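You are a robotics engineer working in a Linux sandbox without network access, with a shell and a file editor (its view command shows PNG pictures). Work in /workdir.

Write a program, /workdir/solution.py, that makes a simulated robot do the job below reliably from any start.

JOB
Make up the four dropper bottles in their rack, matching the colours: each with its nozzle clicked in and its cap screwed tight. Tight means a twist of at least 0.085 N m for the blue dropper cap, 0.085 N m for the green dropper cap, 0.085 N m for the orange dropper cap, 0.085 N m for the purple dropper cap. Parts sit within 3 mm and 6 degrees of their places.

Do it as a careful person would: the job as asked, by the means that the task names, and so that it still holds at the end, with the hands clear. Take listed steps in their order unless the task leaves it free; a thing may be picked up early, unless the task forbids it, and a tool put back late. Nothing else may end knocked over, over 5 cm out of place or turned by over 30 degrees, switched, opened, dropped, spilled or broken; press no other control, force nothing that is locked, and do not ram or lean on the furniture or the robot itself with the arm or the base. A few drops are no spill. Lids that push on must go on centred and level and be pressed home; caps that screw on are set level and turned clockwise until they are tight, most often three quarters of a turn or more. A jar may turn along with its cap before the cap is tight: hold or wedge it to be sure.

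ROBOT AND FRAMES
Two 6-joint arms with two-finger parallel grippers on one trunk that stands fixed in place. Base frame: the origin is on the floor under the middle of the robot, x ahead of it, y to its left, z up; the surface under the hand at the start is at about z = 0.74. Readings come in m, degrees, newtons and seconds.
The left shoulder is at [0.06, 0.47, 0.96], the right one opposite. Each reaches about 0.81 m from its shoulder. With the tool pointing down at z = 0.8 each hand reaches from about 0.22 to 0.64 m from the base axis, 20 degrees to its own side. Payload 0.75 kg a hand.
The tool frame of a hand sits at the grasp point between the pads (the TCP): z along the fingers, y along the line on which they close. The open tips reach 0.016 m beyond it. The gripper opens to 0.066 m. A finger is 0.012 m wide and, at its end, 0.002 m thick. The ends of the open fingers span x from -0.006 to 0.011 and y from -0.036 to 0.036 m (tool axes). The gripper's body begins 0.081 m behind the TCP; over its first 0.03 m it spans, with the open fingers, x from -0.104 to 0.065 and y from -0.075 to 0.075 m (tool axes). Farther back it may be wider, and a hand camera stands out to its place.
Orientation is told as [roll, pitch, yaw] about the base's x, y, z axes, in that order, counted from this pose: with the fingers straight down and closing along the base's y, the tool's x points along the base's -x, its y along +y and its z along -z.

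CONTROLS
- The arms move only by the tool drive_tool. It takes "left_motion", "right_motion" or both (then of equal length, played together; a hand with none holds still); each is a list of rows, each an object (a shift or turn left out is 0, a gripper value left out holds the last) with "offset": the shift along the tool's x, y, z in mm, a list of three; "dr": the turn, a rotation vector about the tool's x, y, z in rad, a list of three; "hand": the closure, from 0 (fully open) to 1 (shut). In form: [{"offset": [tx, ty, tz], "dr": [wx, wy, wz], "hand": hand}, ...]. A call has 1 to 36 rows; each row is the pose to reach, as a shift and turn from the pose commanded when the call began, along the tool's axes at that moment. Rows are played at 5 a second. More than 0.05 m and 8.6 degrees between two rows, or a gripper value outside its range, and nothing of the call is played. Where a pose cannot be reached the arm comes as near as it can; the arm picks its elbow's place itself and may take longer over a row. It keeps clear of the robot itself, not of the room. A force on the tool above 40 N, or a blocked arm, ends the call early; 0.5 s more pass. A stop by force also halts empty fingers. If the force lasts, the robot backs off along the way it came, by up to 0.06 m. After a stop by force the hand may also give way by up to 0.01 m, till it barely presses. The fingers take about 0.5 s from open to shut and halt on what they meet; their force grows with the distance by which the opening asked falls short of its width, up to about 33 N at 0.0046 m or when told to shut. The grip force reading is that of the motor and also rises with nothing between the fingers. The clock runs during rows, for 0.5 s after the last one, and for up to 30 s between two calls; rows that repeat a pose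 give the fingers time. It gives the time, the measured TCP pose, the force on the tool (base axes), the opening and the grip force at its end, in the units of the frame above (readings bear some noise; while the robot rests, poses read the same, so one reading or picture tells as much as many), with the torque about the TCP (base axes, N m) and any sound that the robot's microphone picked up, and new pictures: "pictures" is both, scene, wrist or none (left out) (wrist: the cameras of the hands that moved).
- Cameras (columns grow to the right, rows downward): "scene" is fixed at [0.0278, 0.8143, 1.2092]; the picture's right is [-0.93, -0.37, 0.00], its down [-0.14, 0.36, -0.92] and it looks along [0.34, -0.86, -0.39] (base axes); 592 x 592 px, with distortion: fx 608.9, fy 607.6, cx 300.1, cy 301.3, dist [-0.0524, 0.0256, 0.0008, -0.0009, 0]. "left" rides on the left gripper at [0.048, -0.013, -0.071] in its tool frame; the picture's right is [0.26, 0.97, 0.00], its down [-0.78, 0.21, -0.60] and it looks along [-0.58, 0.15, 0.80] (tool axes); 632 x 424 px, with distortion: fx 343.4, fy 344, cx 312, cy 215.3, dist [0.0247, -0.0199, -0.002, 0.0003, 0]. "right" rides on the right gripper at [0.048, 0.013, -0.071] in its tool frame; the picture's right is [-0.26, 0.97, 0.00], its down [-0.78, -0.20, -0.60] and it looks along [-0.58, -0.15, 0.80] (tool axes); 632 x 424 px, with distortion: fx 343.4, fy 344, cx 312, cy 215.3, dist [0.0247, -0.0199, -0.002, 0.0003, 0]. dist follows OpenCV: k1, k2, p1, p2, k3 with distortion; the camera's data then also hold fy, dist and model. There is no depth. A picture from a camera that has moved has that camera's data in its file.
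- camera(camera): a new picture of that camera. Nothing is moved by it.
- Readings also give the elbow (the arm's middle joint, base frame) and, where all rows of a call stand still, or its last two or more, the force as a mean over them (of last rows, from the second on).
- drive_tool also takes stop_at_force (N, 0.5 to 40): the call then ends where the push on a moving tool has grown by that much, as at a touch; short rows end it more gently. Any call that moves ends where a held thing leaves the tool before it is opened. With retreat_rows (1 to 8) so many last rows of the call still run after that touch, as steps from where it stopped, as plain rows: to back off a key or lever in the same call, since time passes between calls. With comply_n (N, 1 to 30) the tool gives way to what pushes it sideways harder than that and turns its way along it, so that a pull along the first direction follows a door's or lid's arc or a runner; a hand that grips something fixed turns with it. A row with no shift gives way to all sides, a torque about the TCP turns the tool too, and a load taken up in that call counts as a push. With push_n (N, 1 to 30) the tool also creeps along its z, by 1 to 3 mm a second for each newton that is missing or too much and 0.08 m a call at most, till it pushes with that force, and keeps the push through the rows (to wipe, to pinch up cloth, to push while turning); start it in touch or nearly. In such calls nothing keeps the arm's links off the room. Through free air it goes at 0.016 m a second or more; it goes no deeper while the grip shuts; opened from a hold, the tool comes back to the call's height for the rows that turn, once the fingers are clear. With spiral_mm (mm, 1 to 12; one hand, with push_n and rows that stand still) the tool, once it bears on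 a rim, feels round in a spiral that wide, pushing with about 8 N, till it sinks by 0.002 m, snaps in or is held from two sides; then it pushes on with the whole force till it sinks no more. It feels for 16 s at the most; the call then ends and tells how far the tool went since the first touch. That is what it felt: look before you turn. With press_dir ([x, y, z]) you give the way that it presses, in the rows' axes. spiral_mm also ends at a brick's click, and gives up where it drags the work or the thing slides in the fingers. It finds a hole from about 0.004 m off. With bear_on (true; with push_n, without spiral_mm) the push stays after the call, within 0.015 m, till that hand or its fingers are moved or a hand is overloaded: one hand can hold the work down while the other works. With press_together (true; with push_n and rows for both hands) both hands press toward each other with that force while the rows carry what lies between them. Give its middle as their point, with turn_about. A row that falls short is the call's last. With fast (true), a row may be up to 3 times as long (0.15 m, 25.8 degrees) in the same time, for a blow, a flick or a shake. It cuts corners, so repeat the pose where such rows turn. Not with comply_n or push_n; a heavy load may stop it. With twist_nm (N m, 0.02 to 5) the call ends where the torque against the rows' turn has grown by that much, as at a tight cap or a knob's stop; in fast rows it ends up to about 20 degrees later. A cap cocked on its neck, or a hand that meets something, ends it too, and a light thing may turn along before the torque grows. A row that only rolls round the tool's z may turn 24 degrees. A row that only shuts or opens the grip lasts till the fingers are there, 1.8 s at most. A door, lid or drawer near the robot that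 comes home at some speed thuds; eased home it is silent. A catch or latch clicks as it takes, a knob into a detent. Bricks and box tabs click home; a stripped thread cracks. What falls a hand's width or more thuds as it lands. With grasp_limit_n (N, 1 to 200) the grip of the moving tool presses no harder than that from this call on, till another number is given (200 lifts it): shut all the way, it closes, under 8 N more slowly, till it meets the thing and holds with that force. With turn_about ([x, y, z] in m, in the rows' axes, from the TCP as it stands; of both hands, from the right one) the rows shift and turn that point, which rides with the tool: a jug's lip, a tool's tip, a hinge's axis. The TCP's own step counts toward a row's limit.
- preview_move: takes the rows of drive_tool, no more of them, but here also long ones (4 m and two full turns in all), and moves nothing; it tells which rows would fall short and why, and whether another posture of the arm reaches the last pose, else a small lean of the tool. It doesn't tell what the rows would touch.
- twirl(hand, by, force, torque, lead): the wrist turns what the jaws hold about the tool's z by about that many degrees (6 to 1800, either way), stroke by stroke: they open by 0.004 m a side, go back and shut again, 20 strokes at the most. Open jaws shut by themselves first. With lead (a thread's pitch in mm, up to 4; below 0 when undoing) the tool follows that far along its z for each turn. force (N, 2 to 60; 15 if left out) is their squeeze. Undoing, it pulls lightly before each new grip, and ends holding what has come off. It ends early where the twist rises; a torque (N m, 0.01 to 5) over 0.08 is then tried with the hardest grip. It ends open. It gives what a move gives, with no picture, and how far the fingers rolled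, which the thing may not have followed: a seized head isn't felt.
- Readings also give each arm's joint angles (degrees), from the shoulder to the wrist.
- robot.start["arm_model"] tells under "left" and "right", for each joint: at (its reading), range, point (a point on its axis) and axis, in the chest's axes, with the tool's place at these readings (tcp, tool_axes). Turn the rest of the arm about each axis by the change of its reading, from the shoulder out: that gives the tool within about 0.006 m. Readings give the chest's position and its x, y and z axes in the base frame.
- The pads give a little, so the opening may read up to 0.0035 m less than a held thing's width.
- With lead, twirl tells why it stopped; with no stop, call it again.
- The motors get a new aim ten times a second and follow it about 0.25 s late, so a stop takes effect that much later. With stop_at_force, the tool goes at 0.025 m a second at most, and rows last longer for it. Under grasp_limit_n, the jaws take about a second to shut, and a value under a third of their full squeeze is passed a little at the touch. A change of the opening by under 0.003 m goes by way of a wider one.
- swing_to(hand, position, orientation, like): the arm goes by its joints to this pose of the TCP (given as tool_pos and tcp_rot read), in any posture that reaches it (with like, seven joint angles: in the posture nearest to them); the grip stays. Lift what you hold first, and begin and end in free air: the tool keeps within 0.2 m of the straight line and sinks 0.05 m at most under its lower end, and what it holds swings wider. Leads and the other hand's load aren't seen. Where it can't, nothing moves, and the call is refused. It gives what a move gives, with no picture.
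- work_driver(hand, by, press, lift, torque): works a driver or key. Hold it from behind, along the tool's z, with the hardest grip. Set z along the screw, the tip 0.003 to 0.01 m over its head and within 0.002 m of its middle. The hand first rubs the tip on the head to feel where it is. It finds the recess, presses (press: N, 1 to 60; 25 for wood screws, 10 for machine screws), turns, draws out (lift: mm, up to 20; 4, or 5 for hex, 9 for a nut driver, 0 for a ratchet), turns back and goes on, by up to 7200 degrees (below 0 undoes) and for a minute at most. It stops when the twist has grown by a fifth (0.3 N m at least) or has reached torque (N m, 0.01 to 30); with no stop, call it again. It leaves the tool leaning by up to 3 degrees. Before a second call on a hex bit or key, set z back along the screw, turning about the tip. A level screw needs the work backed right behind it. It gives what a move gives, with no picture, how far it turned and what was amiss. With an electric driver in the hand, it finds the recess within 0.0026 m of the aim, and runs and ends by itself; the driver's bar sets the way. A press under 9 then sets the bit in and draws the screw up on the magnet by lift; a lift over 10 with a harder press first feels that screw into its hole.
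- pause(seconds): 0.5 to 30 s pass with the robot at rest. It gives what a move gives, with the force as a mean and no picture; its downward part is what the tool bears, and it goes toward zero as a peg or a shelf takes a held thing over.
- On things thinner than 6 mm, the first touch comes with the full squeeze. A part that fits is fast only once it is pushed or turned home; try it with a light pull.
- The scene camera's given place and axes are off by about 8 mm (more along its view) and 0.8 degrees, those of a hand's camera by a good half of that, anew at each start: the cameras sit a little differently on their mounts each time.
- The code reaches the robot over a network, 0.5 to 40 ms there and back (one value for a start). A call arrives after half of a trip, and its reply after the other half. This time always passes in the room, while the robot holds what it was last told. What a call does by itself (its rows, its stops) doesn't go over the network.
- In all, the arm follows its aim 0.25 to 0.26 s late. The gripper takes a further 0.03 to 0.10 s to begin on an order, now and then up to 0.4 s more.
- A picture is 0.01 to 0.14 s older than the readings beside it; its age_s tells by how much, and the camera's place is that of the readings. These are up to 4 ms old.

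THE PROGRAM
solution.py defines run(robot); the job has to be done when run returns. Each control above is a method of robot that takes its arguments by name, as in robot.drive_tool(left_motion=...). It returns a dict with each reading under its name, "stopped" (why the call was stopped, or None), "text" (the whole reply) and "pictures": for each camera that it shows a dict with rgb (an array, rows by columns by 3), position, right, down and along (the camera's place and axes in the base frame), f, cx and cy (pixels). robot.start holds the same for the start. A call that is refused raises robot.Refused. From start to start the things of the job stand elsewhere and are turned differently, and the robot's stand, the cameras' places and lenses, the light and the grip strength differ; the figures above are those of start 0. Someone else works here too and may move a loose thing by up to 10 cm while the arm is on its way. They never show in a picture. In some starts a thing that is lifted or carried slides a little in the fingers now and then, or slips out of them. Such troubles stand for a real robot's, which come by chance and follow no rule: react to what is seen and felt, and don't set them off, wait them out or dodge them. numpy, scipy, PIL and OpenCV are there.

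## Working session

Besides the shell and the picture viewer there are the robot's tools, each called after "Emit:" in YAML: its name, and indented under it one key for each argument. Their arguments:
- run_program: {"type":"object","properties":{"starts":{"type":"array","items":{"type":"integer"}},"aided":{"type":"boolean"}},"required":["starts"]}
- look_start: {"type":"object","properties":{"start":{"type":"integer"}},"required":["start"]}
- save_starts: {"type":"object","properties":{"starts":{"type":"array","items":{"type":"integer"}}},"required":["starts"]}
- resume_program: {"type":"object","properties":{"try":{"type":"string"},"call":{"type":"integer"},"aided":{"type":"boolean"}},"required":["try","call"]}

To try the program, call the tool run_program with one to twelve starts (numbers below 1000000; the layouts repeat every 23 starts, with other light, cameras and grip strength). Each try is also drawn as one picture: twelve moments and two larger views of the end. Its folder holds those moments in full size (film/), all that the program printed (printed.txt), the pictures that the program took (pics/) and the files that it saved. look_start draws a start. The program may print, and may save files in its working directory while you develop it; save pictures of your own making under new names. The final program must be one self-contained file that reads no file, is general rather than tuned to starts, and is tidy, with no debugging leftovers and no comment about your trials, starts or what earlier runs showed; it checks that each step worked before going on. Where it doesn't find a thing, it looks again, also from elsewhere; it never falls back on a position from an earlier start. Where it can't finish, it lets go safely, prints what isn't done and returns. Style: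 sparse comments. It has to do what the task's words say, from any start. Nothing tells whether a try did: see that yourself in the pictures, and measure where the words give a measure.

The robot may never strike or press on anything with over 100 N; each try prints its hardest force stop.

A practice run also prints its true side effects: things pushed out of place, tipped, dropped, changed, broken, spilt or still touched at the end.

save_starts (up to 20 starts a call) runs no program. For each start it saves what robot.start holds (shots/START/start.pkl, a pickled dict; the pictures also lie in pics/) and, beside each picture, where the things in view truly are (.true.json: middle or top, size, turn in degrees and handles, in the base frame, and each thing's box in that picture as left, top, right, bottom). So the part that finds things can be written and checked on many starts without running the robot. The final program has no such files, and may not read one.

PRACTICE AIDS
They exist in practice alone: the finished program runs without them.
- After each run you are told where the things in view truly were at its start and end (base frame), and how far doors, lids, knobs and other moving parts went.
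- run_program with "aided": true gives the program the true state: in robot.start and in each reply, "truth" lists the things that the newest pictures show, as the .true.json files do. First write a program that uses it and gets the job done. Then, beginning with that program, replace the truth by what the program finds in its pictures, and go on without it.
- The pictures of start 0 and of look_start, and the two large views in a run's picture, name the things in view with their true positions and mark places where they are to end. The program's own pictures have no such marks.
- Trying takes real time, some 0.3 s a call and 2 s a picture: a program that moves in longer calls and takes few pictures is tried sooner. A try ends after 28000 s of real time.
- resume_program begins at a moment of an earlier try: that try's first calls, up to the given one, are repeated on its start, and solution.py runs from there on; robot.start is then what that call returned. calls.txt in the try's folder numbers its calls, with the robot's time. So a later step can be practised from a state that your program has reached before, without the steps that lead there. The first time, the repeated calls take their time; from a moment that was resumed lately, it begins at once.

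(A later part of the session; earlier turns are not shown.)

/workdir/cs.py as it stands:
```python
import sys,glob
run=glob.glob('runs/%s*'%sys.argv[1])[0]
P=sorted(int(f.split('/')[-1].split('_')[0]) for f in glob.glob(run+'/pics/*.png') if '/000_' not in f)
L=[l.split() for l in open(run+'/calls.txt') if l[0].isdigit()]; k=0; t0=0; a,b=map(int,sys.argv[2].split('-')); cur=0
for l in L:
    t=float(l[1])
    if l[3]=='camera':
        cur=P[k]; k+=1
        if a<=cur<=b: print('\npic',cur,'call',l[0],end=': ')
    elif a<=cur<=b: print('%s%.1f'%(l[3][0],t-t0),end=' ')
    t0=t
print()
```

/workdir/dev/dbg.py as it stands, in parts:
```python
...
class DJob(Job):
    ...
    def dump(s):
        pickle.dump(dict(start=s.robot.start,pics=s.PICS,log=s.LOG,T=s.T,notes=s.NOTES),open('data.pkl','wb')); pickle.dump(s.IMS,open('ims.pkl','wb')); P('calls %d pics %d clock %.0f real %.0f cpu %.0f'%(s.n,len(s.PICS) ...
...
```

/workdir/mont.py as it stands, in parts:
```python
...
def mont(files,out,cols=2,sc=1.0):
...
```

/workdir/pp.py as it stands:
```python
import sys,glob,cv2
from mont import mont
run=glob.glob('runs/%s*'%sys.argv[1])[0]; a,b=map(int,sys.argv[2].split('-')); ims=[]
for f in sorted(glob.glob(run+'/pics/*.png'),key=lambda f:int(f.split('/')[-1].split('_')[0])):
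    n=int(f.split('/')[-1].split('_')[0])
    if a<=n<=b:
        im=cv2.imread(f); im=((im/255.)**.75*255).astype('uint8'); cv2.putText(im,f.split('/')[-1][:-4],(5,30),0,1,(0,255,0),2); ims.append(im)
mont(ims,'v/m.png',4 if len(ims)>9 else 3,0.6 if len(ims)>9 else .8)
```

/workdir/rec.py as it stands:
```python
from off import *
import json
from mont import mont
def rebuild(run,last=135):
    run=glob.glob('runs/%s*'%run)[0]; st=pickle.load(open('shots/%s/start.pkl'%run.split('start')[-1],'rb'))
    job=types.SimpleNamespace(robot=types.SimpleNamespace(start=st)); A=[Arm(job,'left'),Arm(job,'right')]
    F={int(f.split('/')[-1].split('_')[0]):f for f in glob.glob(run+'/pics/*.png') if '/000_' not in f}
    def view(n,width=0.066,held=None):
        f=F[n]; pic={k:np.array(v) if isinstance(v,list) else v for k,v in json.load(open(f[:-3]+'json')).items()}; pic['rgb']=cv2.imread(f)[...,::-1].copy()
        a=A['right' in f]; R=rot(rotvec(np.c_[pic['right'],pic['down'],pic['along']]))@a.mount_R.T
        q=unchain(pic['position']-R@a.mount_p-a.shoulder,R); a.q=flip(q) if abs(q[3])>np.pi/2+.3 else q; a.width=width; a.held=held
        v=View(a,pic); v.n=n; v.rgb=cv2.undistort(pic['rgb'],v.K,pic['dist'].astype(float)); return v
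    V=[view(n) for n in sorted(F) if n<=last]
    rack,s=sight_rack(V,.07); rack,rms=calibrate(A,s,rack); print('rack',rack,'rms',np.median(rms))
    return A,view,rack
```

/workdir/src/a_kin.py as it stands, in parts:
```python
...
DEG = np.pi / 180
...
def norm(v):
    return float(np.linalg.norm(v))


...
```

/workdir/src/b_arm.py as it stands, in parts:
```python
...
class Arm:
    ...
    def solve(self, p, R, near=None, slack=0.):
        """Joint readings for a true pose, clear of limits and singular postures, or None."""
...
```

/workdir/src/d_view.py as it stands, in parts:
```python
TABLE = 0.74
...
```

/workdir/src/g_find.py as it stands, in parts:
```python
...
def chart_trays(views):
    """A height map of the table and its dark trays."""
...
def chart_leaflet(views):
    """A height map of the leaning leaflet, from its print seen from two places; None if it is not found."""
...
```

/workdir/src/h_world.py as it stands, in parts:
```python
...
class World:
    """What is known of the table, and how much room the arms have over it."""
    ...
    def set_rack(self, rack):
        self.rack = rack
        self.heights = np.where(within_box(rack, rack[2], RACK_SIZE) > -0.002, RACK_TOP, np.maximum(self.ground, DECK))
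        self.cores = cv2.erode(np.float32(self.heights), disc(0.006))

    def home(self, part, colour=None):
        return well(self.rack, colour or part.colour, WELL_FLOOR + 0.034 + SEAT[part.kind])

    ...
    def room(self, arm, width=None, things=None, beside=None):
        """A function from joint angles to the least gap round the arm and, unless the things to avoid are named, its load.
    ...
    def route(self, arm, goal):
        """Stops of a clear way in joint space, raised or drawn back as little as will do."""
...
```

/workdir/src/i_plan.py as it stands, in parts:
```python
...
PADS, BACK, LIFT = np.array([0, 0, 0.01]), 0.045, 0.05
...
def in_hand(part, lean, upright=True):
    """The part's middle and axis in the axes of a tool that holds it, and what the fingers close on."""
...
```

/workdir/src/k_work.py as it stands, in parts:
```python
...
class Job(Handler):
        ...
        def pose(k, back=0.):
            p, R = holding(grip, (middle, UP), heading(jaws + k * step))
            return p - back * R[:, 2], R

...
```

Emit:
run_program:
  starts: [13022,14029,15024,16014,17028,18010]

```text
start 13022: the program ran to its end; ended at 1563 s after 1506 calls; force stops 0; side effects: none; picture: runs/056_start13022/film.png
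truly, at the start (base frame, m): dropper rack middle [0.463, 0.049, 0.751], turned -90.0 degrees; blue dropper bottle middle [0.388, 0.194, 0.774], turned -1.0 degrees; green dropper bottle middle [0.545, 0.198, 0.774], turned 35.0 degrees; orange dropper bottle middle [0.446, 0.514, 0.774], turned 62.0 degrees; purple dropper bottle middle [0.307, 0.2, 0.774], turned -166.0 degrees; blue dropper nozzle middle [0.577, 0.024, 0.752], turned -136.0 degrees; blue dropper cap middle [0.462, -0.259, 0.762], turned 116.0 degrees; green dropper nozzle middle [0.34, -0.073, 0.752], turned 56.0 degrees; green dropper cap middle [0.365, 0.081, 0.758], turned 152.0 degrees; orange dropper nozzle middle [0.597, 0.103, 0.752], turned 156.0 degrees; orange dropper cap middle [0.448, -0.116, 0.758], turned -164.0 degrees; purple dropper nozzle middle [0.6, -0.073, 0.752], turned -139.0 degrees; purple dropper cap middle [0.568, -0.248, 0.762], turned -69.0 degrees; job tray middle [0.485, -0.277, 0.748], turned -74.0 degrees; job tray middle [0.475, 0.347, 0.746], turned -90.0 degrees; leaflet middle [0.743, 0.065, 0.873], turned -89.0 degrees
truly, at the end (base frame, m): dropper rack middle [0.464, 0.048, 0.751], turned -90.0 degrees; blue dropper bottle middle [0.466, 0.135, 0.78], turned -114.0 degrees; green dropper bottle middle [0.466, 0.078, 0.78], turned -72.0 degrees; orange dropper bottle middle [0.466, 0.02, 0.78], turned 78.0 degrees; purple dropper bottle middle [0.465, -0.039, 0.78], turned -78.0 degrees; blue dropper cap middle [0.466, 0.135, 0.82], turned -24.0 degrees; green dropper cap middle [0.466, 0.078, 0.82], turned -16.0 degrees; orange dropper cap middle [0.466, 0.02, 0.821], turned -16.0 degrees; purple dropper cap middle [0.465, -0.039, 0.82], turned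 88.0 degrees; job tray middle [0.475, 0.347, 0.746], turned -90.0 degrees
Trying again: the purple cap does not go in.
All four bottles are made up.

start 14029: the program ran to its end; ended at 1258 s after 1152 calls; force stops 0; side effects: none; picture: runs/056_start14029/film.png
truly, at the start (base frame, m): dropper rack middle [0.416, 0.002, 0.751], turned -85.0 degrees; blue dropper bottle middle [0.521, 0.164, 0.774], turned 134.0 degrees; green dropper bottle middle [0.292, 0.25, 0.774], turned -4.0 degrees; orange dropper bottle middle [0.382, 0.463, 0.774], turned -168.0 degrees; purple dropper bottle middle [0.375, 0.25, 0.778], turned 48.0 degrees; blue dropper nozzle middle [0.556, -0.038, 0.752], turned -133.0 degrees; blue dropper cap middle [0.428, -0.247, 0.762], turned 76.0 degrees; green dropper nozzle middle [0.55, -0.172, 0.752], turned 85.0 degrees; green dropper cap middle [0.593, -0.388, 0.758], turned -128.0 degrees; orange dropper nozzle middle [0.261, 0.014, 0.752], turned -170.0 degrees; orange dropper cap middle [0.327, 0.047, 0.758], turned -106.0 degrees; purple dropper cap middle [0.526, 0.061, 0.758], turned 120.0 degrees; job tray middle [0.417, -0.261, 0.748], turned -90.0 degrees; job tray middle [0.425, 0.297, 0.746], turned -90.0 degrees; leaflet middle [0.692, 0.061, 0.873], turned -94.0 degrees
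truly, at the end (base frame, m): dropper rack middle [0.416, 0.002, 0.751], turned -85.0 degrees; blue dropper bottle middle [0.411, 0.089, 0.78], turned 93.0 degrees; green dropper bottle middle [0.416, 0.031, 0.78], turned -141.0 degrees; orange dropper bottle middle [0.421, -0.027, 0.78], turned 156.0 degrees; purple dropper bottle middle [0.427, -0.084, 0.78], turned 57.0 degrees; blue dropper cap middle [0.411, 0.089, 0.821], turned 53.0 degrees; green dropper cap middle [0.416, 0.031, 0.82], turned 72.0 degrees; orange dropper cap middle [0.421, -0.027, 0.82], turned 35.0 degrees; purple dropper cap middle [0.427, -0.084, 0.82], turned -137.0 degrees; job tray middle [0.425, 0.297, 0.746], turned -90.0 degrees
All four bottles are made up.

start 15024: the program ran to its end; ended at 1298 s after 1212 calls; force stops 0; side effects: none; picture: runs/056_start15024/film.png
truly, at the start (base frame, m): dropper rack middle [0.449, 0.012, 0.751], turned -158.0 degrees; blue dropper bottle middle [0.392, 0.283, 0.778], turned -18.0 degrees; green dropper bottle middle [0.593, 0.203, 0.774], turned -53.0 degrees; orange dropper bottle middle [0.506, 0.404, 0.774], turned -98.0 degrees; purple dropper bottle middle [0.461, 0.185, 0.778], turned 107.0 degrees; blue dropper nozzle middle [0.575, -0.169, 0.752], turned 95.0 degrees; blue dropper cap middle [0.357, -0.146, 0.758], turned -89.0 degrees; green dropper nozzle middle [0.428, -0.503, 0.752], turned 140.0 degrees; green dropper cap middle [0.608, -0.07, 0.758], turned 6.0 degrees; orange dropper nozzle middle [0.467, -0.355, 0.756], turned 39.0 degrees; orange dropper cap middle [0.413, -0.157, 0.758], turned 158.0 degrees; purple dropper nozzle middle [0.564, -0.087, 0.752], turned -167.0 degrees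; purple dropper cap middle [0.479, -0.105, 0.758], turned -146.0 degrees; job tray middle [0.437, 0.211, 0.746], turned -93.0 degrees; job tray middle [0.475, -0.323, 0.748], turned -90.0 degrees; leaflet middle [0.738, -0.036, 0.873], turned -89.0 degrees
truly, at the end (base frame, m): dropper rack middle [0.449, 0.012, 0.751], turned -158.0 degrees; blue dropper bottle middle [0.531, 0.043, 0.78], turned 70.0 degrees; green dropper bottle middle [0.476, 0.022, 0.78], turned -144.0 degrees; orange dropper bottle middle [0.422, -0.001, 0.78], turned 180.0 degrees; purple dropper bottle middle [0.369, -0.022, 0.78], turned 47.0 degrees; blue dropper cap middle [0.531, 0.043, 0.82], turned 94.0 degrees; green dropper cap middle [0.476, 0.022, 0.821], turned 176.0 degrees; orange dropper cap middle [0.422, -0.001, 0.82], turned 12.0 degrees; purple dropper cap middle [0.369, -0.022, 0.82], turned 71.0 degrees; job tray middle [0.475, -0.323, 0.748], turned -90.0 degrees
Trying again: no clear way for the left arm.
All four bottles are made up.

start 16014: the program ran to its end; ended at 1273 s after 1190 calls; force stops 0; side effects: none; picture: runs/056_start16014/film.png
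truly, at the start (base frame, m): dropper rack middle [0.431, -0.17, 0.751], turned -177.0 degrees; blue dropper bottle middle [0.478, 0.052, 0.774], turned -113.0 degrees; green dropper bottle middle [0.28, 0.058, 0.774], turned -150.0 degrees; orange dropper bottle middle [0.346, 0.356, 0.774], turned 35.0 degrees; purple dropper bottle middle [0.37, 0.059, 0.774], turned -179.0 degrees; blue dropper nozzle middle [0.557, -0.253, 0.752], turned -137.0 degrees; blue dropper cap middle [0.275, -0.333, 0.758], turned 17.0 degrees; green dropper nozzle middle [0.519, -0.346, 0.756], turned 132.0 degrees; green dropper cap middle [0.376, -0.042, 0.758], turned 127.0 degrees; orange dropper nozzle middle [0.508, -0.407, 0.756], turned 152.0 degrees; orange dropper cap middle [0.298, -0.103, 0.758], turned -84.0 degrees; purple dropper nozzle middle [0.573, -0.289, 0.746], turned 25.0 degrees; purple dropper cap middle [0.341, -0.508, 0.758], turned 111.0 degrees; job tray middle [0.425, -0.323, 0.748], turned -90.0 degrees; job tray middle [0.454, 0.208, 0.746], turned -91.0 degrees
truly, at the end (base frame, m): dropper rack middle [0.432, -0.169, 0.751], turned -176.0 degrees; blue dropper bottle middle [0.519, -0.165, 0.78], turned 141.0 degrees; green dropper bottle middle [0.461, -0.169, 0.78], turned 123.0 degrees; orange dropper bottle middle [0.403, -0.172, 0.78], turned -62.0 degrees; purple dropper bottle middle [0.345, -0.176, 0.78], turned -48.0 degrees; blue dropper cap middle [0.519, -0.165, 0.82], turned 82.0 degrees; green dropper cap middle [0.461, -0.169, 0.82], turned -21.0 degrees; orange dropper cap middle [0.403, -0.172, 0.82], turned 119.0 degrees; purple dropper cap middle [0.345, -0.176, 0.82], turned 28.0 degrees; job tray middle [0.424, -0.323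, 0.748], turned -90.0 degrees
All four bottles are made up.

start 17028: the program ran to its end; ended at 1385 s after 1285 calls; force stops 0; side effects: none; picture: runs/056_start17028/film.png
truly, at the start (base frame, m): dropper rack middle [0.47, 0.089, 0.751], turned -100.0 degrees; blue dropper bottle middle [0.493, 0.367, 0.778], turned -138.0 degrees; green dropper bottle middle [0.504, 0.489, 0.774], turned -53.0 degrees; orange dropper bottle middle [0.558, 0.191, 0.774], turned 79.0 degrees; purple dropper bottle middle [0.607, 0.394, 0.774], turned -79.0 degrees; blue dropper nozzle middle [0.611, -0.224, 0.752], turned 105.0 degrees; blue dropper cap middle [0.399, -0.229, 0.762], turned 177.0 degrees; green dropper nozzle middle [0.415, -0.307, 0.75], turned 123.0 degrees; green dropper cap middle [0.703, -0.381, 0.758], turned -68.0 degrees; orange dropper nozzle middle [0.334, -0.059, 0.752], turned -24.0 degrees; orange dropper cap middle [0.567, -0.378, 0.758], turned -9.0 degrees; purple dropper nozzle middle [0.319, 0.035, 0.752], turned -135.0 degrees; purple dropper cap middle [0.331, 0.129, 0.758], turned -66.0 degrees; job tray middle [0.475, -0.223, 0.748], turned -90.0 degrees; job tray middle [0.486, 0.339, 0.746], turned -90.0 degrees
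truly, at the end (base frame, m): dropper rack middle [0.471, 0.089, 0.751], turned -101.0 degrees; blue dropper bottle middle [0.489, 0.174, 0.78], turned 60.0 degrees; green dropper bottle middle [0.478, 0.117, 0.78], turned 165.0 degrees; orange dropper bottle middle [0.467, 0.061, 0.78], turned 10.0 degrees; purple dropper bottle middle [0.456, 0.003, 0.78], turned 103.0 degrees; blue dropper cap middle [0.489, 0.174, 0.82], turned 22.0 degrees; green dropper cap middle [0.478, 0.117, 0.821], turned 146.0 degrees; orange dropper cap middle [0.467, 0.061, 0.82], turned -86.0 degrees; purple dropper cap middle [0.456, 0.003, 0.82], turned 55.0 degrees; job tray middle [0.485, 0.339, 0.746], turned -90.0 degrees
All four bottles are made up.

start 18010: the program ran to its end; ended at 1356 s after 1259 calls; force stops 0; side effects: none; picture: runs/056_start18010/film.png
truly, at the start (base frame, m): dropper rack middle [0.416, 0.095, 0.751], turned 167.0 degrees; blue dropper bottle middle [0.416, 0.486, 0.778], turned 98.0 degrees; green dropper bottle middle [0.469, 0.226, 0.774], turned 169.0 degrees; orange dropper bottle middle [0.344, 0.211, 0.774], turned -154.0 degrees; purple dropper bottle middle [0.655, 0.391, 0.774], turned -150.0 degrees; blue dropper nozzle middle [0.286, -0.2, 0.752], turned 46.0 degrees; blue dropper cap middle [0.538, -0.058, 0.758], turned -23.0 degrees; green dropper nozzle middle [0.554, 0.005, 0.752], turned 47.0 degrees; green dropper cap middle [0.292, -0.086, 0.758], turned 117.0 degrees; orange dropper nozzle middle [0.292, -0.329, 0.752], turned -168.0 degrees; orange dropper cap middle [0.293, -0.129, 0.758], turned -104.0 degrees; purple dropper cap middle [0.517, -0.332, 0.758], turned 78.0 degrees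; job tray middle [0.425, -0.173, 0.748], turned -90.0 degrees
truly, at the end (base frame, m): dropper rack middle [0.416, 0.095, 0.751], turned 167.0 degrees; blue dropper bottle middle [0.501, 0.073, 0.78], turned -97.0 degrees; green dropper bottle middle [0.443, 0.086, 0.78], turned 75.0 degrees; orange dropper bottle middle [0.387, 0.099, 0.78], turned 58.0 degrees; purple dropper bottle middle [0.331, 0.112, 0.78], turned 96.0 degrees; blue dropper cap middle [0.501, 0.073, 0.82], turned 127.0 degrees; green dropper cap middle [0.443, 0.086, 0.82], turned -19.0 degrees; orange dropper cap middle [0.387, 0.099, 0.82], turned -92.0 degrees; purple dropper cap middle [0.331, 0.112, 0.821], turned -86.0 degrees; job tray middle [0.387, 0.392, 0.746], turned -70.0 degrees; face cloth middle [0.558, -0.658, 0.759], its own corners [[0.604, -0.759, 0.743], [0.611, -0.622, 0.746], [0.521, -0.53, 0.743], [0.481, -0.71, 0.744]], 32% lying open
All four bottles are made up.
```

```bash
cd /workdir && cmp solution.py old/final_b.py && cat > t79.py <<'E'
import glob,cv2,numpy as np
from mont import mont
ims=[]
for run in sorted(glob.glob('runs/055_*')+glob.glob('runs/056_*')):
    F=sorted(glob.glob(run+'/pics/*.png'),key=lambda f:int(f.split('/')[-1].split('_')[0]))[-4:]
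    def rich(f):
        h=cv2.cvtColor(cv2.imread(f),cv2.COLOR_BGR2HSV); return min(((abs(h[...,0].astype(int)-c)<9)&(h[...,1]>110)&(h[...,2]>40)).sum() for c in (110,63,11,134))
    f=max(F,key=rich); im=cv2.imread(f); im=((im/255.)**.8*255).astype('uint8'); cv2.putText(im,run.split('start')[-1],(5,30),0,1,(0,255,0),2); ims.append(im)
mont(ims,'v/m.png',4,.62)
E
python t79.py; grep -n "def well" -A6 solution.py; grep -n "^WELL\|^RING\|^RACK" solution.py; cat runs/056_start13022/printed.txt; ls runs/056_start13022
```

```text
555:def well(rack, colour, z=RACK_TOP):
556-    """The rack's pose is (x, y, yaw)."""
557-    return np.r_[rack[:2], z] + heading(rack[2]) * WELLS[colour]
558-
559-
560-def spot_rack(view):
561-    """The best row of coloured rings in a view: score, rack pose and ring centres."""
551:RACK_SIZE, RACK_TOP, WELL_FLOOR = np.array([0.236, 0.064]), TABLE + 0.022, TABLE + 0.006
552:RING, WELLS = 0.0214, dict(zip(HUES, 0.058 * np.arange(-1.5, 2)))
Trying again: the purple cap does not go in.
All four bottles are made up.
calls.txt
film
film.png
pics
printed.txt
solution.py
```

View /workdir/v/m.png

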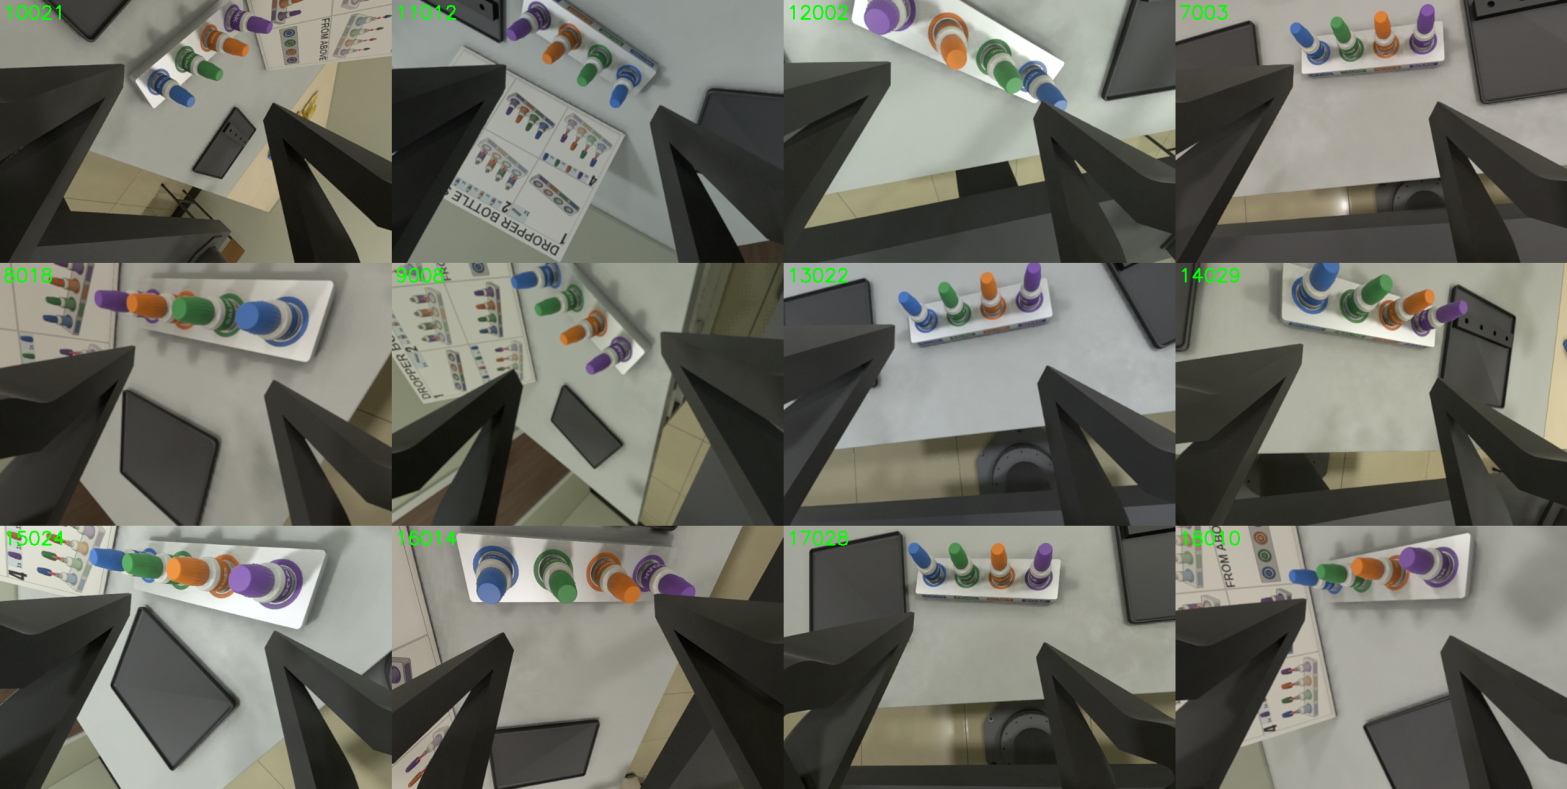

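```bash
cd /workdir && python - <<'E'
import numpy as np
D={7003:([.436,.088,-95],[[.446,.175],[.441,.117],[.435,.059],[.43,.002]]),8018:([.435,.141,7],[[.349,.132],[.406,.139],[.464,.146],[.521,.153]]),
9008:([.418,-.005,147],[[.49,-.054],[.442,-.022],[.392,.01],[.344,.042]]),10021:([.501,.057,-14],[[.417,.081],[.474,.067],[.53,.052],[.585,.038]]),
11012:([.436,.094,-96],[[.447,.18],[.441,.123],[.435,.065],[.429,.008]]),12002:([.434,.028,58],[[.385,-.045],[.417,.004],[.447,.053],[.479,.103]]),
13022:([.464,.048,-90],[[.466,.135],[.466,.078],[.466,.02],[.465,-.039]]),14029:([.416,.002,-85],[[.411,.089],[.416,.031],[.421,-.027],[.427,-.084]]),
15024:([.449,.012,-158],[[.531,.043],[.476,.022],[.422,-.001],[.369,-.022]]),16014:([.432,-.169,-176],[[.519,-.165],[.461,-.169],[.403,-.172],[.345,-.176]]),
17028:([.471,.089,-101],[[.489,.174],[.478,.117],[.467,.061],[.456,.003]]),18010:([.416,.095,167],[[.501,.073],[.443,.086],[.387,.099],[.331,.112]])}
for k,(r,b) in D.items():
    a=np.radians(r[2]); R=np.array([[np.cos(a),-np.sin(a)],[np.sin(a),np.cos(a)]]); l=(np.array(b)-r[:2])@R-np.c_[.058*np.arange(-1.5,2),[.0018]*4]
    print(k,np.round(np.linalg.norm(l,axis=1)*1e3,1))
E
python cs.py 056_start13022 0-2000 | awk '{print $1,$2,$3,$4,NF-4}' | tr '\n' ';' | cut -c1-3500; grep -n "no clear way" -B32 src/h_world.py
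```

```text
7003 [0.8 0.7 0.3 0.9]
8018 [0.6 0.3 0.5 0.4]
9008 [0.1 0.7 1.  1.1]
10021 [1.2 1.4 0.5 0.9]
11012 [0.4 0.4 0.2 0.8]
12002 [1.4 0.4 1.  0.5]
13022 [0.2 1.  1.  0.8]
14029 [0.8 0.7 0.7 1.7]
15024 [0.7 1.  0.9 0.3]
16014 [0.3 0.2 0.8 0.9]
17028 [0.4 0.3 0.8 0.3]
18010 [0.9 1.1 0.8 0.8]
s1.3 s1.2 s1.3 s1.3 2;pic 8 call 7: 2;pic 11 call 10: 2;pic 15 call 13: 2;pic 18 call 16: 2;pic 22 call 19: 2;pic 25 call 22: 2;pic 28 call 25: 3;pic 33 call 29: 2;pic 36 call 32: 2;pic 40 call 35: 2;pic 43 call 38: 2;pic 47 call 41: 2;pic 50 call 44: 2;pic 53 call 47: 3;pic 58 call 51: 3;pic 63 call 55: 3;pic 67 call 59: 3;pic 72 call 63: 3;pic 77 call 67: 3;pic 81 call 71: 2;pic 85 call 74: 2;pic 88 call 77: 3;pic 93 call 81: 5;pic 100 call 87: 2;pic 104 call 90: 2;pic 107 call 93: 3;pic 112 call 97: 3;pic 116 call 101: 2;pic 120 call 104: 2;pic 123 call 107: 3;pic 128 call 111: 2;pic 131 call 114: 3;pic 136 call 118: 11;pic 150 call 130: 77;pic 236 call 208: 17;pic 255 call 226: 5;pic 262 call 232: 9;pic 273 call 242: 15;pic 290 call 258: 3;pic 294 call 262: 7;pic 302 call 270: 37;pic 343 call 308: 3;pic 347 call 312: 9;pic 357 call 322: 33;pic 393 call 356: 4;pic 398 call 361: 8;pic 408 call 370: 15;pic 425 call 386: 3;pic 429 call 390: 13;pic 443 call 404: 19;pic 464 call 424: 6;pic 472 call 431: 3;pic 476 call 435: 9;pic 486 call 445: 17;pic 505 call 463: 5;pic 511 call 469: 11;pic 524 call 481: 22;pic 548 call 504: 6;pic 555 call 511: 9;pic 565 call 521: 17;pic 584 call 539: 13;pic 599 call 553: 50;pic 652 call 604: 5;pic 658 call 610: 9;pic 668 call 620: 72;pic 744 call 693: 3;pic 748 call 697: 11;pic 760 call 709: 54;pic 817 call 764: 67;pic 886 call 832: 54;pic 942 call 887: 3;pic 946 call 891: 20;pic 968 call 912: 3;pic 972 call 916: 3;pic 976 call 920: 2;pic 979 call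 923: 5;pic 985 call 929: 9;pic 995 call 939: 54;pic 1052 call 994: 6;pic 1059 call 1001: 11;pic 1071 call 1013: 48;pic 1121 call 1062: 3;pic 1125 call 1066: 9;pic 1136 call 1076: 7;pic 1144 call 1084: 14;pic 1159 call 1099: 37;pic 1198 call 1137: 14;pic 1213 call 1152: 15;pic 1229 call 1168: 6;pic 1236 call 1175: 8;pic 1246 call 1184: 10;pic 1257 call 1195: 11;pic 1269 call 1207: 37;pic 1308 call 1245: 17;pic 1326 call 1263: 18;pic 1345 call 1282: 6;pic 1352 call 1289: 9;pic 1362 call 1299: 7;pic 1371 call 1307: 10;pic 1382 call 1318: 27;pic 1410 call 1346: 17;pic 1428 call 1364: 18;pic 1448 call 1383: 3;pic 1452 call 1387: 11;pic 1464 call 1399: 7;pic 1472 call 1407: 12;pic 1485 call 1420: 30;pic 1517 call 1451: 15;pic 1533 call 1467: 20;pic 1554 call 1488: 4;pic 1559 call 1493: 2;pic 1562 call 1496: 3;pic 1566 call 1500: 3;pic 1570 call 1504: 2;
96-            if norm(p - other_p) < 0.5:
97-                gaps += [shape.distance(p, R, other_skin), other_shape.distance(other_p, other_R, skin),
98-                         other_shape.distance(other_p, other_R, own[:, :3]) - own[:, 3]]
99-            return min(g.min() for g in gaps)
100-
101-        return gap
102-
103-    def route(self, arm, goal):
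104-        """Stops of a clear way in joint space, raised or drawn back as little as will do."""
105-        gap = self.room(arm)
106-        ends = [(arm.pose(q)[0], gap(q)) for q in (arm.q, goal)]
107-
108-        @functools.lru_cache(None)
109-        def clear(a, b, wide):
110-            for q in np.linspace(a, b, int(abs(np.subtract(b, a) * [2, 2, 2, 1, 1, .6]).max() / (4 * DEG)) + 2):
111-                p = arm.pose(q)[0]
112-                if gap(q) < min([wide] + [g - 0.002 + 6 * wide * norm(p - end) for end, g in ends]):
113-                    return False
114-            return True
115-
116-        def exits(q):
117-            p, R = arm.pose(q)
118-            lifted = [(lift, np.maximum(q - [0, lift * DEG, 0, 0, 0, 0], np.minimum(LOW, q))) for lift in (0, 7, 15, 27)]
119-            drawn = [(140 * back, arm.solve(p - back * R[:, 2], R, q, 4 * DEG)) for back in (0.05, 0.1)]
120-            return lifted + [way for way in drawn if way[1] is not None]
121-
122-        ways = sorted(itertools.product(exits(arm.q), exits(goal)), key=lambda pair: pair[0][0] + pair[1][0])
123-        for wide, ((i, a), (j, b)) in itertools.product((0.025, 0.01), ways):
124-            for middle in ([], [np.r_[a[:3], b[3:]]], [np.r_[b[:3], a[3:]]], [np.r_[a[0], arm.rest[1:]], np.r_[b[0], arm.rest[1:]]]):
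125-                stops = [tuple(q) for q in [arm.q] + [a] * (i > 0) + middle + [b] * (j > 0) + [goal]]
126-                if (not middle or i + j > 17) and all(clear(*leg, wide) for leg in zip(stops, stops[1:])):
127-                    return np.array(stops[1:])
128:        raise Fault('no clear way for the %s arm' % arm.name)
```

```bash
cd /workdir && python pp.py 056_start13022 744-1052 && for r in 055_start12002 056_start15024; do echo $r; python cs.py $r 130-2000 | awk '{print $2":"NF-4}' | tr '\n' ' '; ls runs/$r/pics/*.png | sed 's/.*\///; s/.png//' | sort -n | tail -n +36 | tr '\n' ' '; echo; done
```

```text
055_start12002
:-4 130:3 135:10 148:14 165:3 169:10 181:23 207:3 212:10 224:15 241:3 245:10 257:15 274:6 282:10 294:17 313:11 326:17 345:5 351:11 364:18 384:3 388:12 402:14 418:3 422:10 434:18 453:5 460:10 471:17 490:12 503:52 559:5 565:13 580:63 646:4 651:9 662:54 719:3 723:9 733:34 769:3 773:9 783:6 791:15 808:32 842:20 863:2 866:16 884:3 888:3 892:2 895:5 901:15 917:20 939:6 946:7 954:6 961:9 972:49 1023:17 1041:17 1059:3 1063:12 1077:6 1084:12 1097:33 1132:13 1146:13 1160:6 1167:10 1178:6 1185:12 1199:19 1219:13 1233:19 1254:5 1260:3 1264:3 1268:2 1271:2 135_left 148_left 165_left 169_left 181_left 207_left 212_left 224_left 241_left 245_left 257_left 274_left 282_right 294_right 313_left 326_left 345_left 351_right 364_right 384_right 388_right 402_right 418_right 422_right 434_right 453_right 460_right 471_right 490_left 503_left 559_left 565_right 580_right 646_right 651_right 662_right 719_right 723_right 733_right 769_right 773_right 783_right 791_left 808_right 842_right 863_right 866_right 884_left 888_left 892_left 895_left 901_right 917_right 939_right 946_left 954_left 961_right 972_left 1023_left 1041_left 1059_left 1063_left 1077_left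 1084_right 1097_left 1132_left 1146_left 1160_left 1167_right 1178_right 1185_left 1199_right 1219_right 1233_right 1254_right 1260_left 1264_left 1268_left 1271_left 
056_start15024
:-4 134:10 147:16 166:3 170:8 180:20 203:4 208:11 222:31 256:3 260:9 271:22 296:6 303:11 316:14 332:4 337:10 349:18 369:4 374:4 380:5 386:3 390:3 394:4 400:11 413:21 436:3 440:13 454:17 473:7 481:13 496:69 569:6 576:9 587:80 671:3 675:10 686:54 743:3 747:10 759:34 795:5 801:9 811:7 819:11 832:34 868:14 883:14 898:3 902:8 912:7 920:10 931:35 968:15 984:23 1008:6 1016:12 1029:7 1037:12 1050:23 1075:15 1091:19 1111:3 1115:8 1125:6 1132:12 1147:21 1169:14 1184:3 1189:16 1206:3 1210:3 1214:2 1217:5 1223:9 1233:20 1255:5 1261:3 1265:2 1268:3 1272:2 134_left 147_left 166_left 170_left 180_left 203_left 208_left 222_left 256_left 260_left 271_left 296_left 303_right 316_right 332_right 337_right 349_right 369_right 374_right 380_right 386_right 390_right 394_right 400_right 413_right 436_right 440_right 454_right 473_right 481_left 496_left 569_left 576_right 587_right 671_right 675_right 686_right 743_right 747_right 759_right 795_right 801_left 811_left 819_right 832_left 868_left 883_left 898_left 902_left 912_left 920_right 931_left 968_left 984_left 1008_left 1016_right 1029_right 1037_left 1050_right 1075_right 1091_right 1111_right 1115_right 1125_right 1132_left 1147_right 1169_right 1184_right 1189_right 1206_left 1210_left 1214_left 1217_left 1223_right 1233_right 1255_right 1261_left 1265_left 1268_left 1272_left 
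```

View /workdir/v/m.png

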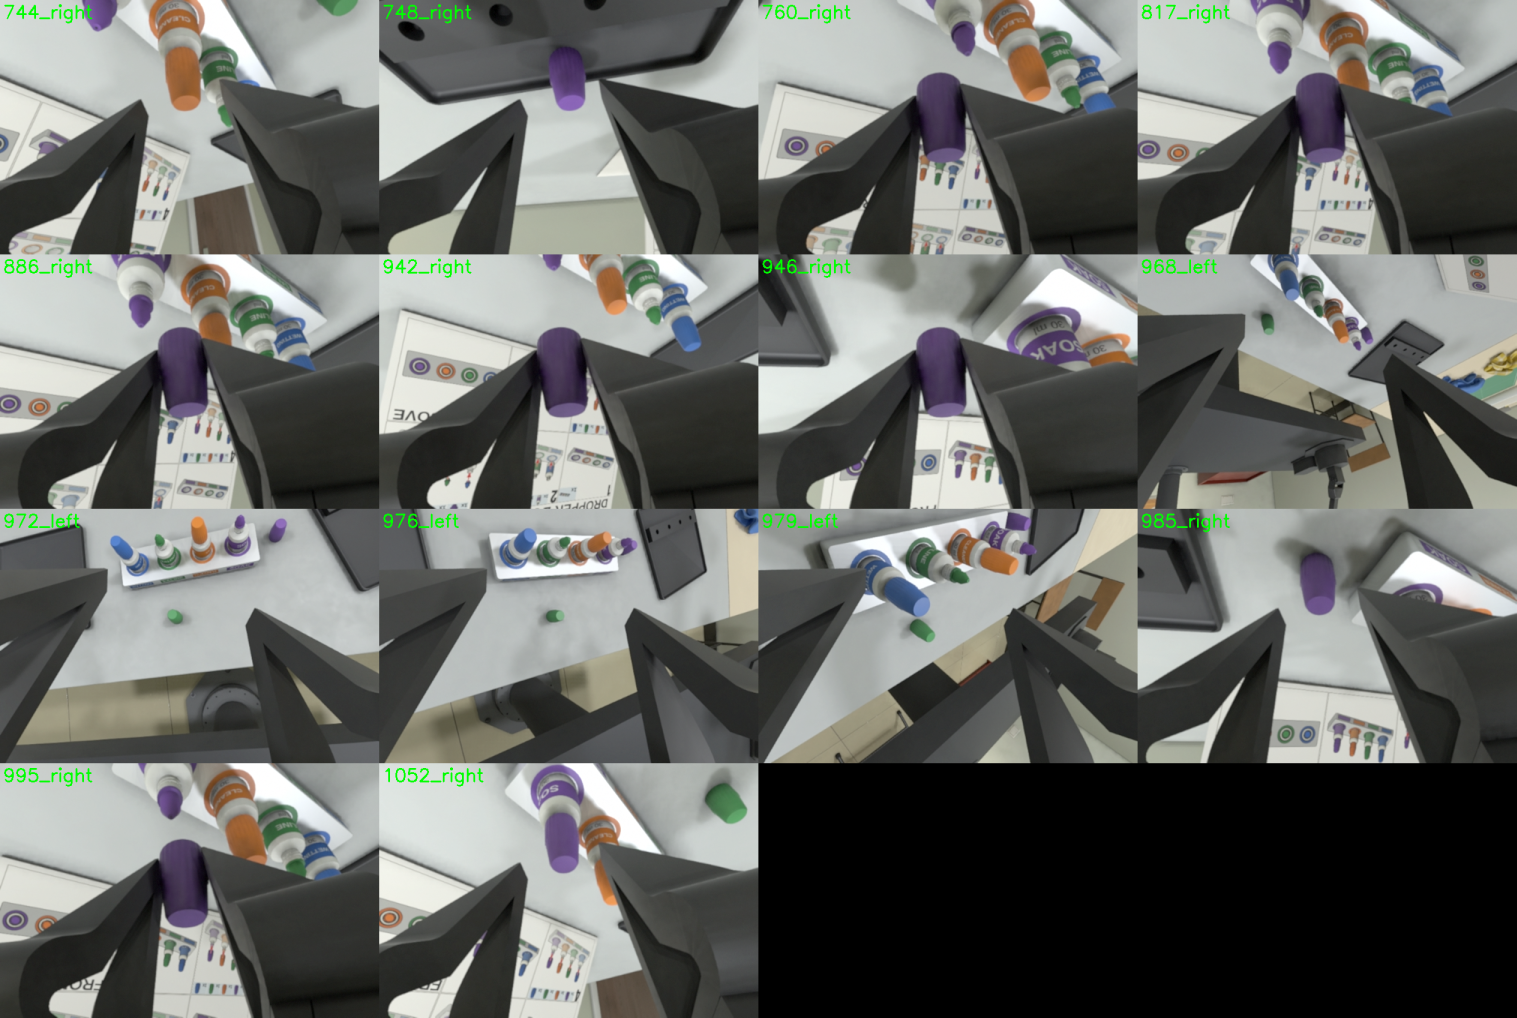

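Emit:
save_starts:
  starts: [12002,15024]

```text
shots/12002: start.pkl, pics/000_scene.true.json, pics/000_right.true.json, pics/000_left.true.json
shots/15024: start.pkl, pics/000_scene.true.json, pics/000_right.true.json, pics/000_left.true.json
```

```bash
cd /workdir && cat src/h_world.py | sed -n 1,102p; cat off.py
```

```text
# The robot's own deck, as a height map.
DECK = np.where(CELLS[..., 0] < 0.215, 0.825, TABLE)


class World:
    """What is known of the table, and how much room the arms have over it."""

    def __init__(self, arms):
        self.arms, self.rack = arms, None
        self.parts = {(kind, colour): Part(kind, colour) for kind in PROFILES for colour in HUES}
        self.bottles = [self.parts['bottle', colour] for colour in HUES]
        self.ground = self.heights = self.cores = np.where(CELLS[..., 0] < 0.6, TABLE + 0.11, TABLE + 0.28)

    def other(self, arm):
        return self.arms[arm is self.arms[0]]

    def standing(self):
        return [part for part in self.parts.values() if part.p is not None and part.arm is None]

    def set_rack(self, rack):
        self.rack = rack
        self.heights = np.where(within_box(rack, rack[2], RACK_SIZE) > -0.002, RACK_TOP, np.maximum(self.ground, DECK))
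        self.cores = cv2.erode(np.float32(self.heights), disc(0.006))

    def home(self, part, colour=None):
        return well(self.rack, colour or part.colour, WELL_FLOOR + 0.034 + SEAT[part.kind])

    def bottle_for(self, part):
        return self.parts['bottle', part.colour]

    def cap_came_off(self, bottle):
        """The hand that lifted a bottle by its cap holds the cap alone."""
        arm, cap = bottle.arm, bottle.top
        cap.p, cap.axis, cap.arm, cap.placed, arm.held = bottle.p + SEAT['cap'] * bottle.axis, bottle.axis, arm, False, cap
        bottle.p, bottle.axis, bottle.arm, bottle.placed = self.home(bottle), UP, None, True
        bottle.top = self.parts['nozzle', bottle.colour]

    def full_rack(self):
        return [Part('bottle', b.colour, self.home(b), Part('cap', b.colour)) for b in self.bottles]

    def off_rim(self, p, reach):
        """The direction away from a rim or ledge that lies within this reach to one side of a place; else zero."""
        ahead, behind = [self.heights[cell_of(np.linspace(p, p + way * reach, 10))].max() for way in (1, -1)]
        return np.sign(behind - ahead) * unit(reach)

    def over_rim(self, points):
        """How far these points must rise to pass over rims and ledges."""
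        return max(0, (self.heights[cell_of(points)] + 0.002 - points[:, 2]).max())

    def in_sight(self, arm, q, points):
        """Whether the camera of an arm in this posture shows each point, past the fingers and all parts."""
        (p, R), (eye, axes) = arm.pose(q), arm.camera(q)
        rays, balls = points - eye, np.vstack([np.zeros(4)] + [part.balls() for part in self.standing()])
        balls = balls[np.linalg.norm(balls[:, None, :3] - points, axis=2).min(1) > balls[:, 3] + 0.004]
        framed = (abs(rays @ axes[:, :2]) < rays @ axes[:, 2:] * [0.8, 0.55]).all(1)
        return framed & ~screened(eye, points, balls) & ~hand(arm.width).hides(arm.cam_p, (points - p) @ R, 0.002, arm.held)

    def free_spots(self, part):
        """Flat places among the things on the table, with room around them."""
        others = np.array([other.p[:2] for other in self.standing() if other is not part] + [self.rack[:2]])
        known = np.vstack([others, CELLS[(self.heights > TABLE) & (self.heights < RACK_TOP + 0.01)][::20]])
        hull, heights = cv2.convexHull(np.float32(known)), np.float32(self.heights)
        uneven = cv2.dilate(heights, disc(0.03)) - cv2.erode(heights, disc(0.03))
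        return [np.r_[p, self.heights[cell_of(p)]] for p in CELLS[60:230:10, 150:610:10].reshape(-1, 2)
                if uneven[cell_of(p)] < 0.001 and heights[cell_of(p)] < TRAY_RIM and cv2.pointPolygonTest(hull, tuple(p), True) > -0.01
                and np.linalg.norm(others - p, axis=1).min() > 0.06]

    def room(self, arm, width=None, things=None, beside=None):
        """A function from joint angles to the least gap round the arm and, unless the things to avoid are named, its load.

        The map overstates rims and ledges, so grazing one counts as a very small gap."""
        shape, other = hand(arm.width if width is None else width), self.other(arm)
        q, other_width = beside or (other.q, other.width)
        other_elbow, other_wrist, other_p, other_R = other.links(q)
        other_shape = hand(other_width)
        other_skin = other_p + other_shape.skin @ other_R.T
        limb = np.c_[np.r_[np.linspace(other.shoulder, other_elbow, 6), np.linspace(other_elbow, other_wrist, 9)], [0.042] * 15]
        load = arm.held if things is None else None
        things = self.standing() + [other.held] * bool(other.held) if things is None else things
        balls = np.vstack([limb, np.r_[arm.shoulder - 0.03 * UP, 0.09]] + [part.balls() for part in things])
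        tips, limb_steps = 0.006 * (shape.skin[:, 2] > 0.01), np.linspace(0, 1, 9)[:, None]

        def gap(q):
            elbow, wrist, p, R = arm.links(q)
            skin = p + shape.skin @ R.T
            own = np.c_[elbow + (wrist - elbow) * limb_steps, [0.042] * 9]
            if load:
                own = np.vstack([own, load.balls(p, R)])
            low, cells = skin[:, 2] + tips, cell_of(skin)
            gaps = [np.maximum(low - self.heights[cells], np.minimum(low - self.cores[cells], 0.0032)),
                    own[:, 2] - own[:, 3] - self.heights[cell_of(own)],
                    shape.distance(p, R, balls[:, :3]) - balls[:, 3],
                    np.linalg.norm(own[:, None, :3] - balls[:, :3], axis=2) - own[:, 3:] - balls[:, 3]]
            if norm(p - other_p) < 0.5:
                gaps += [shape.distance(p, R, other_skin), other_shape.distance(other_p, other_R, skin),
                         other_shape.distance(other_p, other_R, own[:, :3]) - own[:, 3]]
            return min(g.min() for g in gaps)

        return gap

import types,pickle,glob; DBG=0
exec(''.join(open(f).read() for f in sorted(glob.glob('/workdir/src/*.py'))))
np.set_printoptions(precision=2,suppress=True,linewidth=170)
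st=pickle.load(open('/workdir/shots/4/start.pkl','rb'))
job=types.SimpleNamespace(robot=types.SimpleNamespace(start=st)); L,Rr=Arm(job,'left'),Arm(job,'right')
def load(run,cal=False):
    D=pickle.load(open(run+'/data.pkl','rb')); job=types.SimpleNamespace(robot=types.SimpleNamespace(start=D['start']))
    A=[Arm(job,'left'),Arm(job,'right')]; V=[]
    for n,name,pic,q,w,T,err in D['pics']:
        a=A[name=='right']; a.q,a.width=q,w
        if cal: a.set_errors(err)
        v=View(a,pic); v.n=n; v.T=T; v.rgb=cv2.undistort(pic['rgb'],v.K,np.asarray(pic['dist'],float)); V.append(v)
    D['n0']=D['pics'][0][0]-1-next(i for i,l in enumerate(D['log']) if l[0]=='camera')
    return D,A,V
def overlay(v,part,p,axis,size=300,half=None):
    c=v.project(p); half=half or (part.height*0.75+0.004)*v.K[0,0]/((p-v.eye)@v.axes[:,2]); k=size/2/half
    im=cv2.warpAffine(v.rgb[...,::-1].copy(),np.array([[k,0,size/2-k*c[0]],[0,k,size/2-k*c[1]]]),(size,size),flags=cv2.INTER_CUBIC)
    for col,pts,uv,n in part.outline(v,p,axis):
        s=v.sees(pts,0.0004,part); o=v.edges(col,uv,n,2)
        for u,nn,ss,oo in zip(uv,n,s,o):
            cv2.circle(im,tuple(int(x) for x in ((u-c)*k+size/2)*4),4,(0,255,255) if ss and abs(oo)<1 else (0,0,255) if ss else (255,255,0),-1,cv2.LINE_AA,2)
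    return im
def state(file):
    S=pickle.load(open(file,'rb')); job=types.SimpleNamespace(robot=types.SimpleNamespace(start=S['start'])); A=[Arm(job,'left'),Arm(job,'right')]; W=World(A)
    for a,d in zip(A,S['arms']): a.__dict__.update(d)
    for k,d in S['parts'].items():
        p=W.parts[k]; p.__dict__.update({x:y for x,y in d.items() if x in('p','axis','lost','placed','tight','faults')})
        if d.get('top'): p.top=W.parts[d['top'],k[1]]
    W.ground=S['ground']; W.set_rack(S['rack']); return W
```

```bash
cd /workdir && cat > t80.py <<'E'
from rec import *
np.set_printoptions(precision=1)
for run,side,home,true in(('055_start12002',791,842,None),('056_start15024',1132,1169,None)):
    A,view,rack=rebuild(run); W=World(A)
    F=sorted(int(f.split('/')[-1].split('_')[0]) for f in glob.glob(glob.glob('runs/%s*'%run)[0]+'/pics/*.png') if '/000_' not in f)
    V=[view(n) for n in F if n<=135]
    leaflet=chart_leaflet(V); W.ground=np.maximum(chart_trays(V),TABLE if leaflet is None else leaflet); W.set_rack(rack)
    for b in W.bottles: b.p=W.home(b); b.top=W.parts['cap',b.colour]; b.lost=False
    view(side,.048); view(home,.0207); L,Rr=A
    p,R=Rr.pose(); Rr.q=Rr.solve(p+BACK*R[:,2],R,Rr.q,4*DEG)
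    b=W.bottles[0]; g=in_hand(b,29); b.p,b.axis,b.arm,Rr.held=g.p,g.axis,Rr,b
    print(run,'holder',L.q/DEG,L.pose()[0]*1e3,L.pose()[1][:,2],'carrier',Rr.pose()[0]*1e3,Rr.pose()[1][:,2])
    gap=W.room(L); p,R=L.pose(); print('gap',gap(L.q)*1e3,'rest',gap(L.rest)*1e3)
    for back in(.02,.045,.05,.08,.1):
        q=L.solve(p-back*R[:,2],R,L.q,4*DEG); print(' back',back,None if q is None else (q/DEG,gap(q)*1e3))
    for lift in (3,7,15,27): print(' lift',lift,gap(L.q-[0,lift*DEG,0,0,0,0])*1e3)
    try: print(W.route(L,L.rest)/DEG)
    except Fault as e: print(e)
    q=L.solve(p-.05*R[:,2],R,L.q,4*DEG)
    if q is not None: print([round(gap(x)*1e3) for x in np.linspace(q,L.rest,25)])
    pickle.dump((A[0].errors,A[1].errors,L.q,Rr.q,W.ground,rack),open('v/%s.pkl'%run,'wb'))
E
python t80.py
```

```text
rack [0.4 0.  1. ] rms 0.2503797561247914
055_start12002 holder [-63.8  41.7 109.8  -1.4 -59.8   3. ] [318.7 -55.6 880.5] [ 0.4 -0.9  0. ] carrier [ 337.  -103.4  923.8] [ 0.2  0.3 -0.9]
gap 18.463051495595074 rest 107.40036165389469
 back 0.02 (array([-63.8,  39.9, 114.6,  -1.4, -62.9,   3. ]), np.float64(26.726214079926592))
 back 0.045 (array([-63.8,  38. , 120.4,  -1.5, -66.7,   3. ]), np.float64(12.216344311432593))
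 back 0.05 (array([-63.8,  37.6, 121.5,  -1.5, -67.5,   3. ]), np.float64(12.18935457427628))
 back 0.08 (array([-63.9,  35.7, 128.1,  -1.5, -72.1,   3. ]), np.float64(12.027416151338844))
 back 0.1 (array([-63.9,  34.6, 132.4,  -1.5, -75.3,   3. ]), np.float64(3.2))
 lift 3 11.9882946947363
 lift 7 1.396056960269362
 lift 15 2.430144206111193
 lift 27 38.599872356484255
[[ 15. -25. 110.   0.  92.   0.]]
[12, 37, 40, 43, 45, 49, 54, 58, 63, 67, 78, 112, 146, 177, 187, 191, 192, 194, 195, 196, 196, 187, 163, 134, 107]
rack [ 0.4  0.  -2.8] rms 0.22912449829899673
056_start15024 holder [-63.4  41.2 110.4  -3.5 -64.4   2.2] [317.8 -56.4 882.3] [ 0.4 -0.9  0. ] carrier [ 337.  -101.3  924.7] [ 0.1  0.1 -1. ]
gap 21.134869616233193 rest 127.3732521669529
 back 0.02 (array([-63.4,  39.5, 115.2,  -3.5, -67.4,   2.2]), np.float64(27.340014390832472))
 back 0.045 (array([-63.4,  37.6, 121. ,  -3.5, -71.3,   2.2]), np.float64(13.852820231513242))
 back 0.05 (array([-63.4,  37.3, 122.1,  -3.5, -72.1,   2.2]), np.float64(13.82356826477793))
 back 0.08 (array([-63.4,  35.4, 128.6,  -3.6, -76.7,   2.2]), np.float64(13.648056464366176))
 back 0.1 (array([-63.4,  34.3, 132.9,  -3.6, -79.9,   2.2]), np.float64(1.0572184961948894))
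 lift 3 8.853756358884697
 lift 7 -5.722010695052359
 lift 15 -7.636571210025631
 lift 27 29.41007249806423
[[ 15. -25. 110.   0.  92.   0.]]
[14, 37, 38, 41, 44, 47, 59, 67, 87, 118, 144, 157, 185, 192, 193, 194, 195, 197, 198, 199, 197, 173, 146, 114, 127]
```

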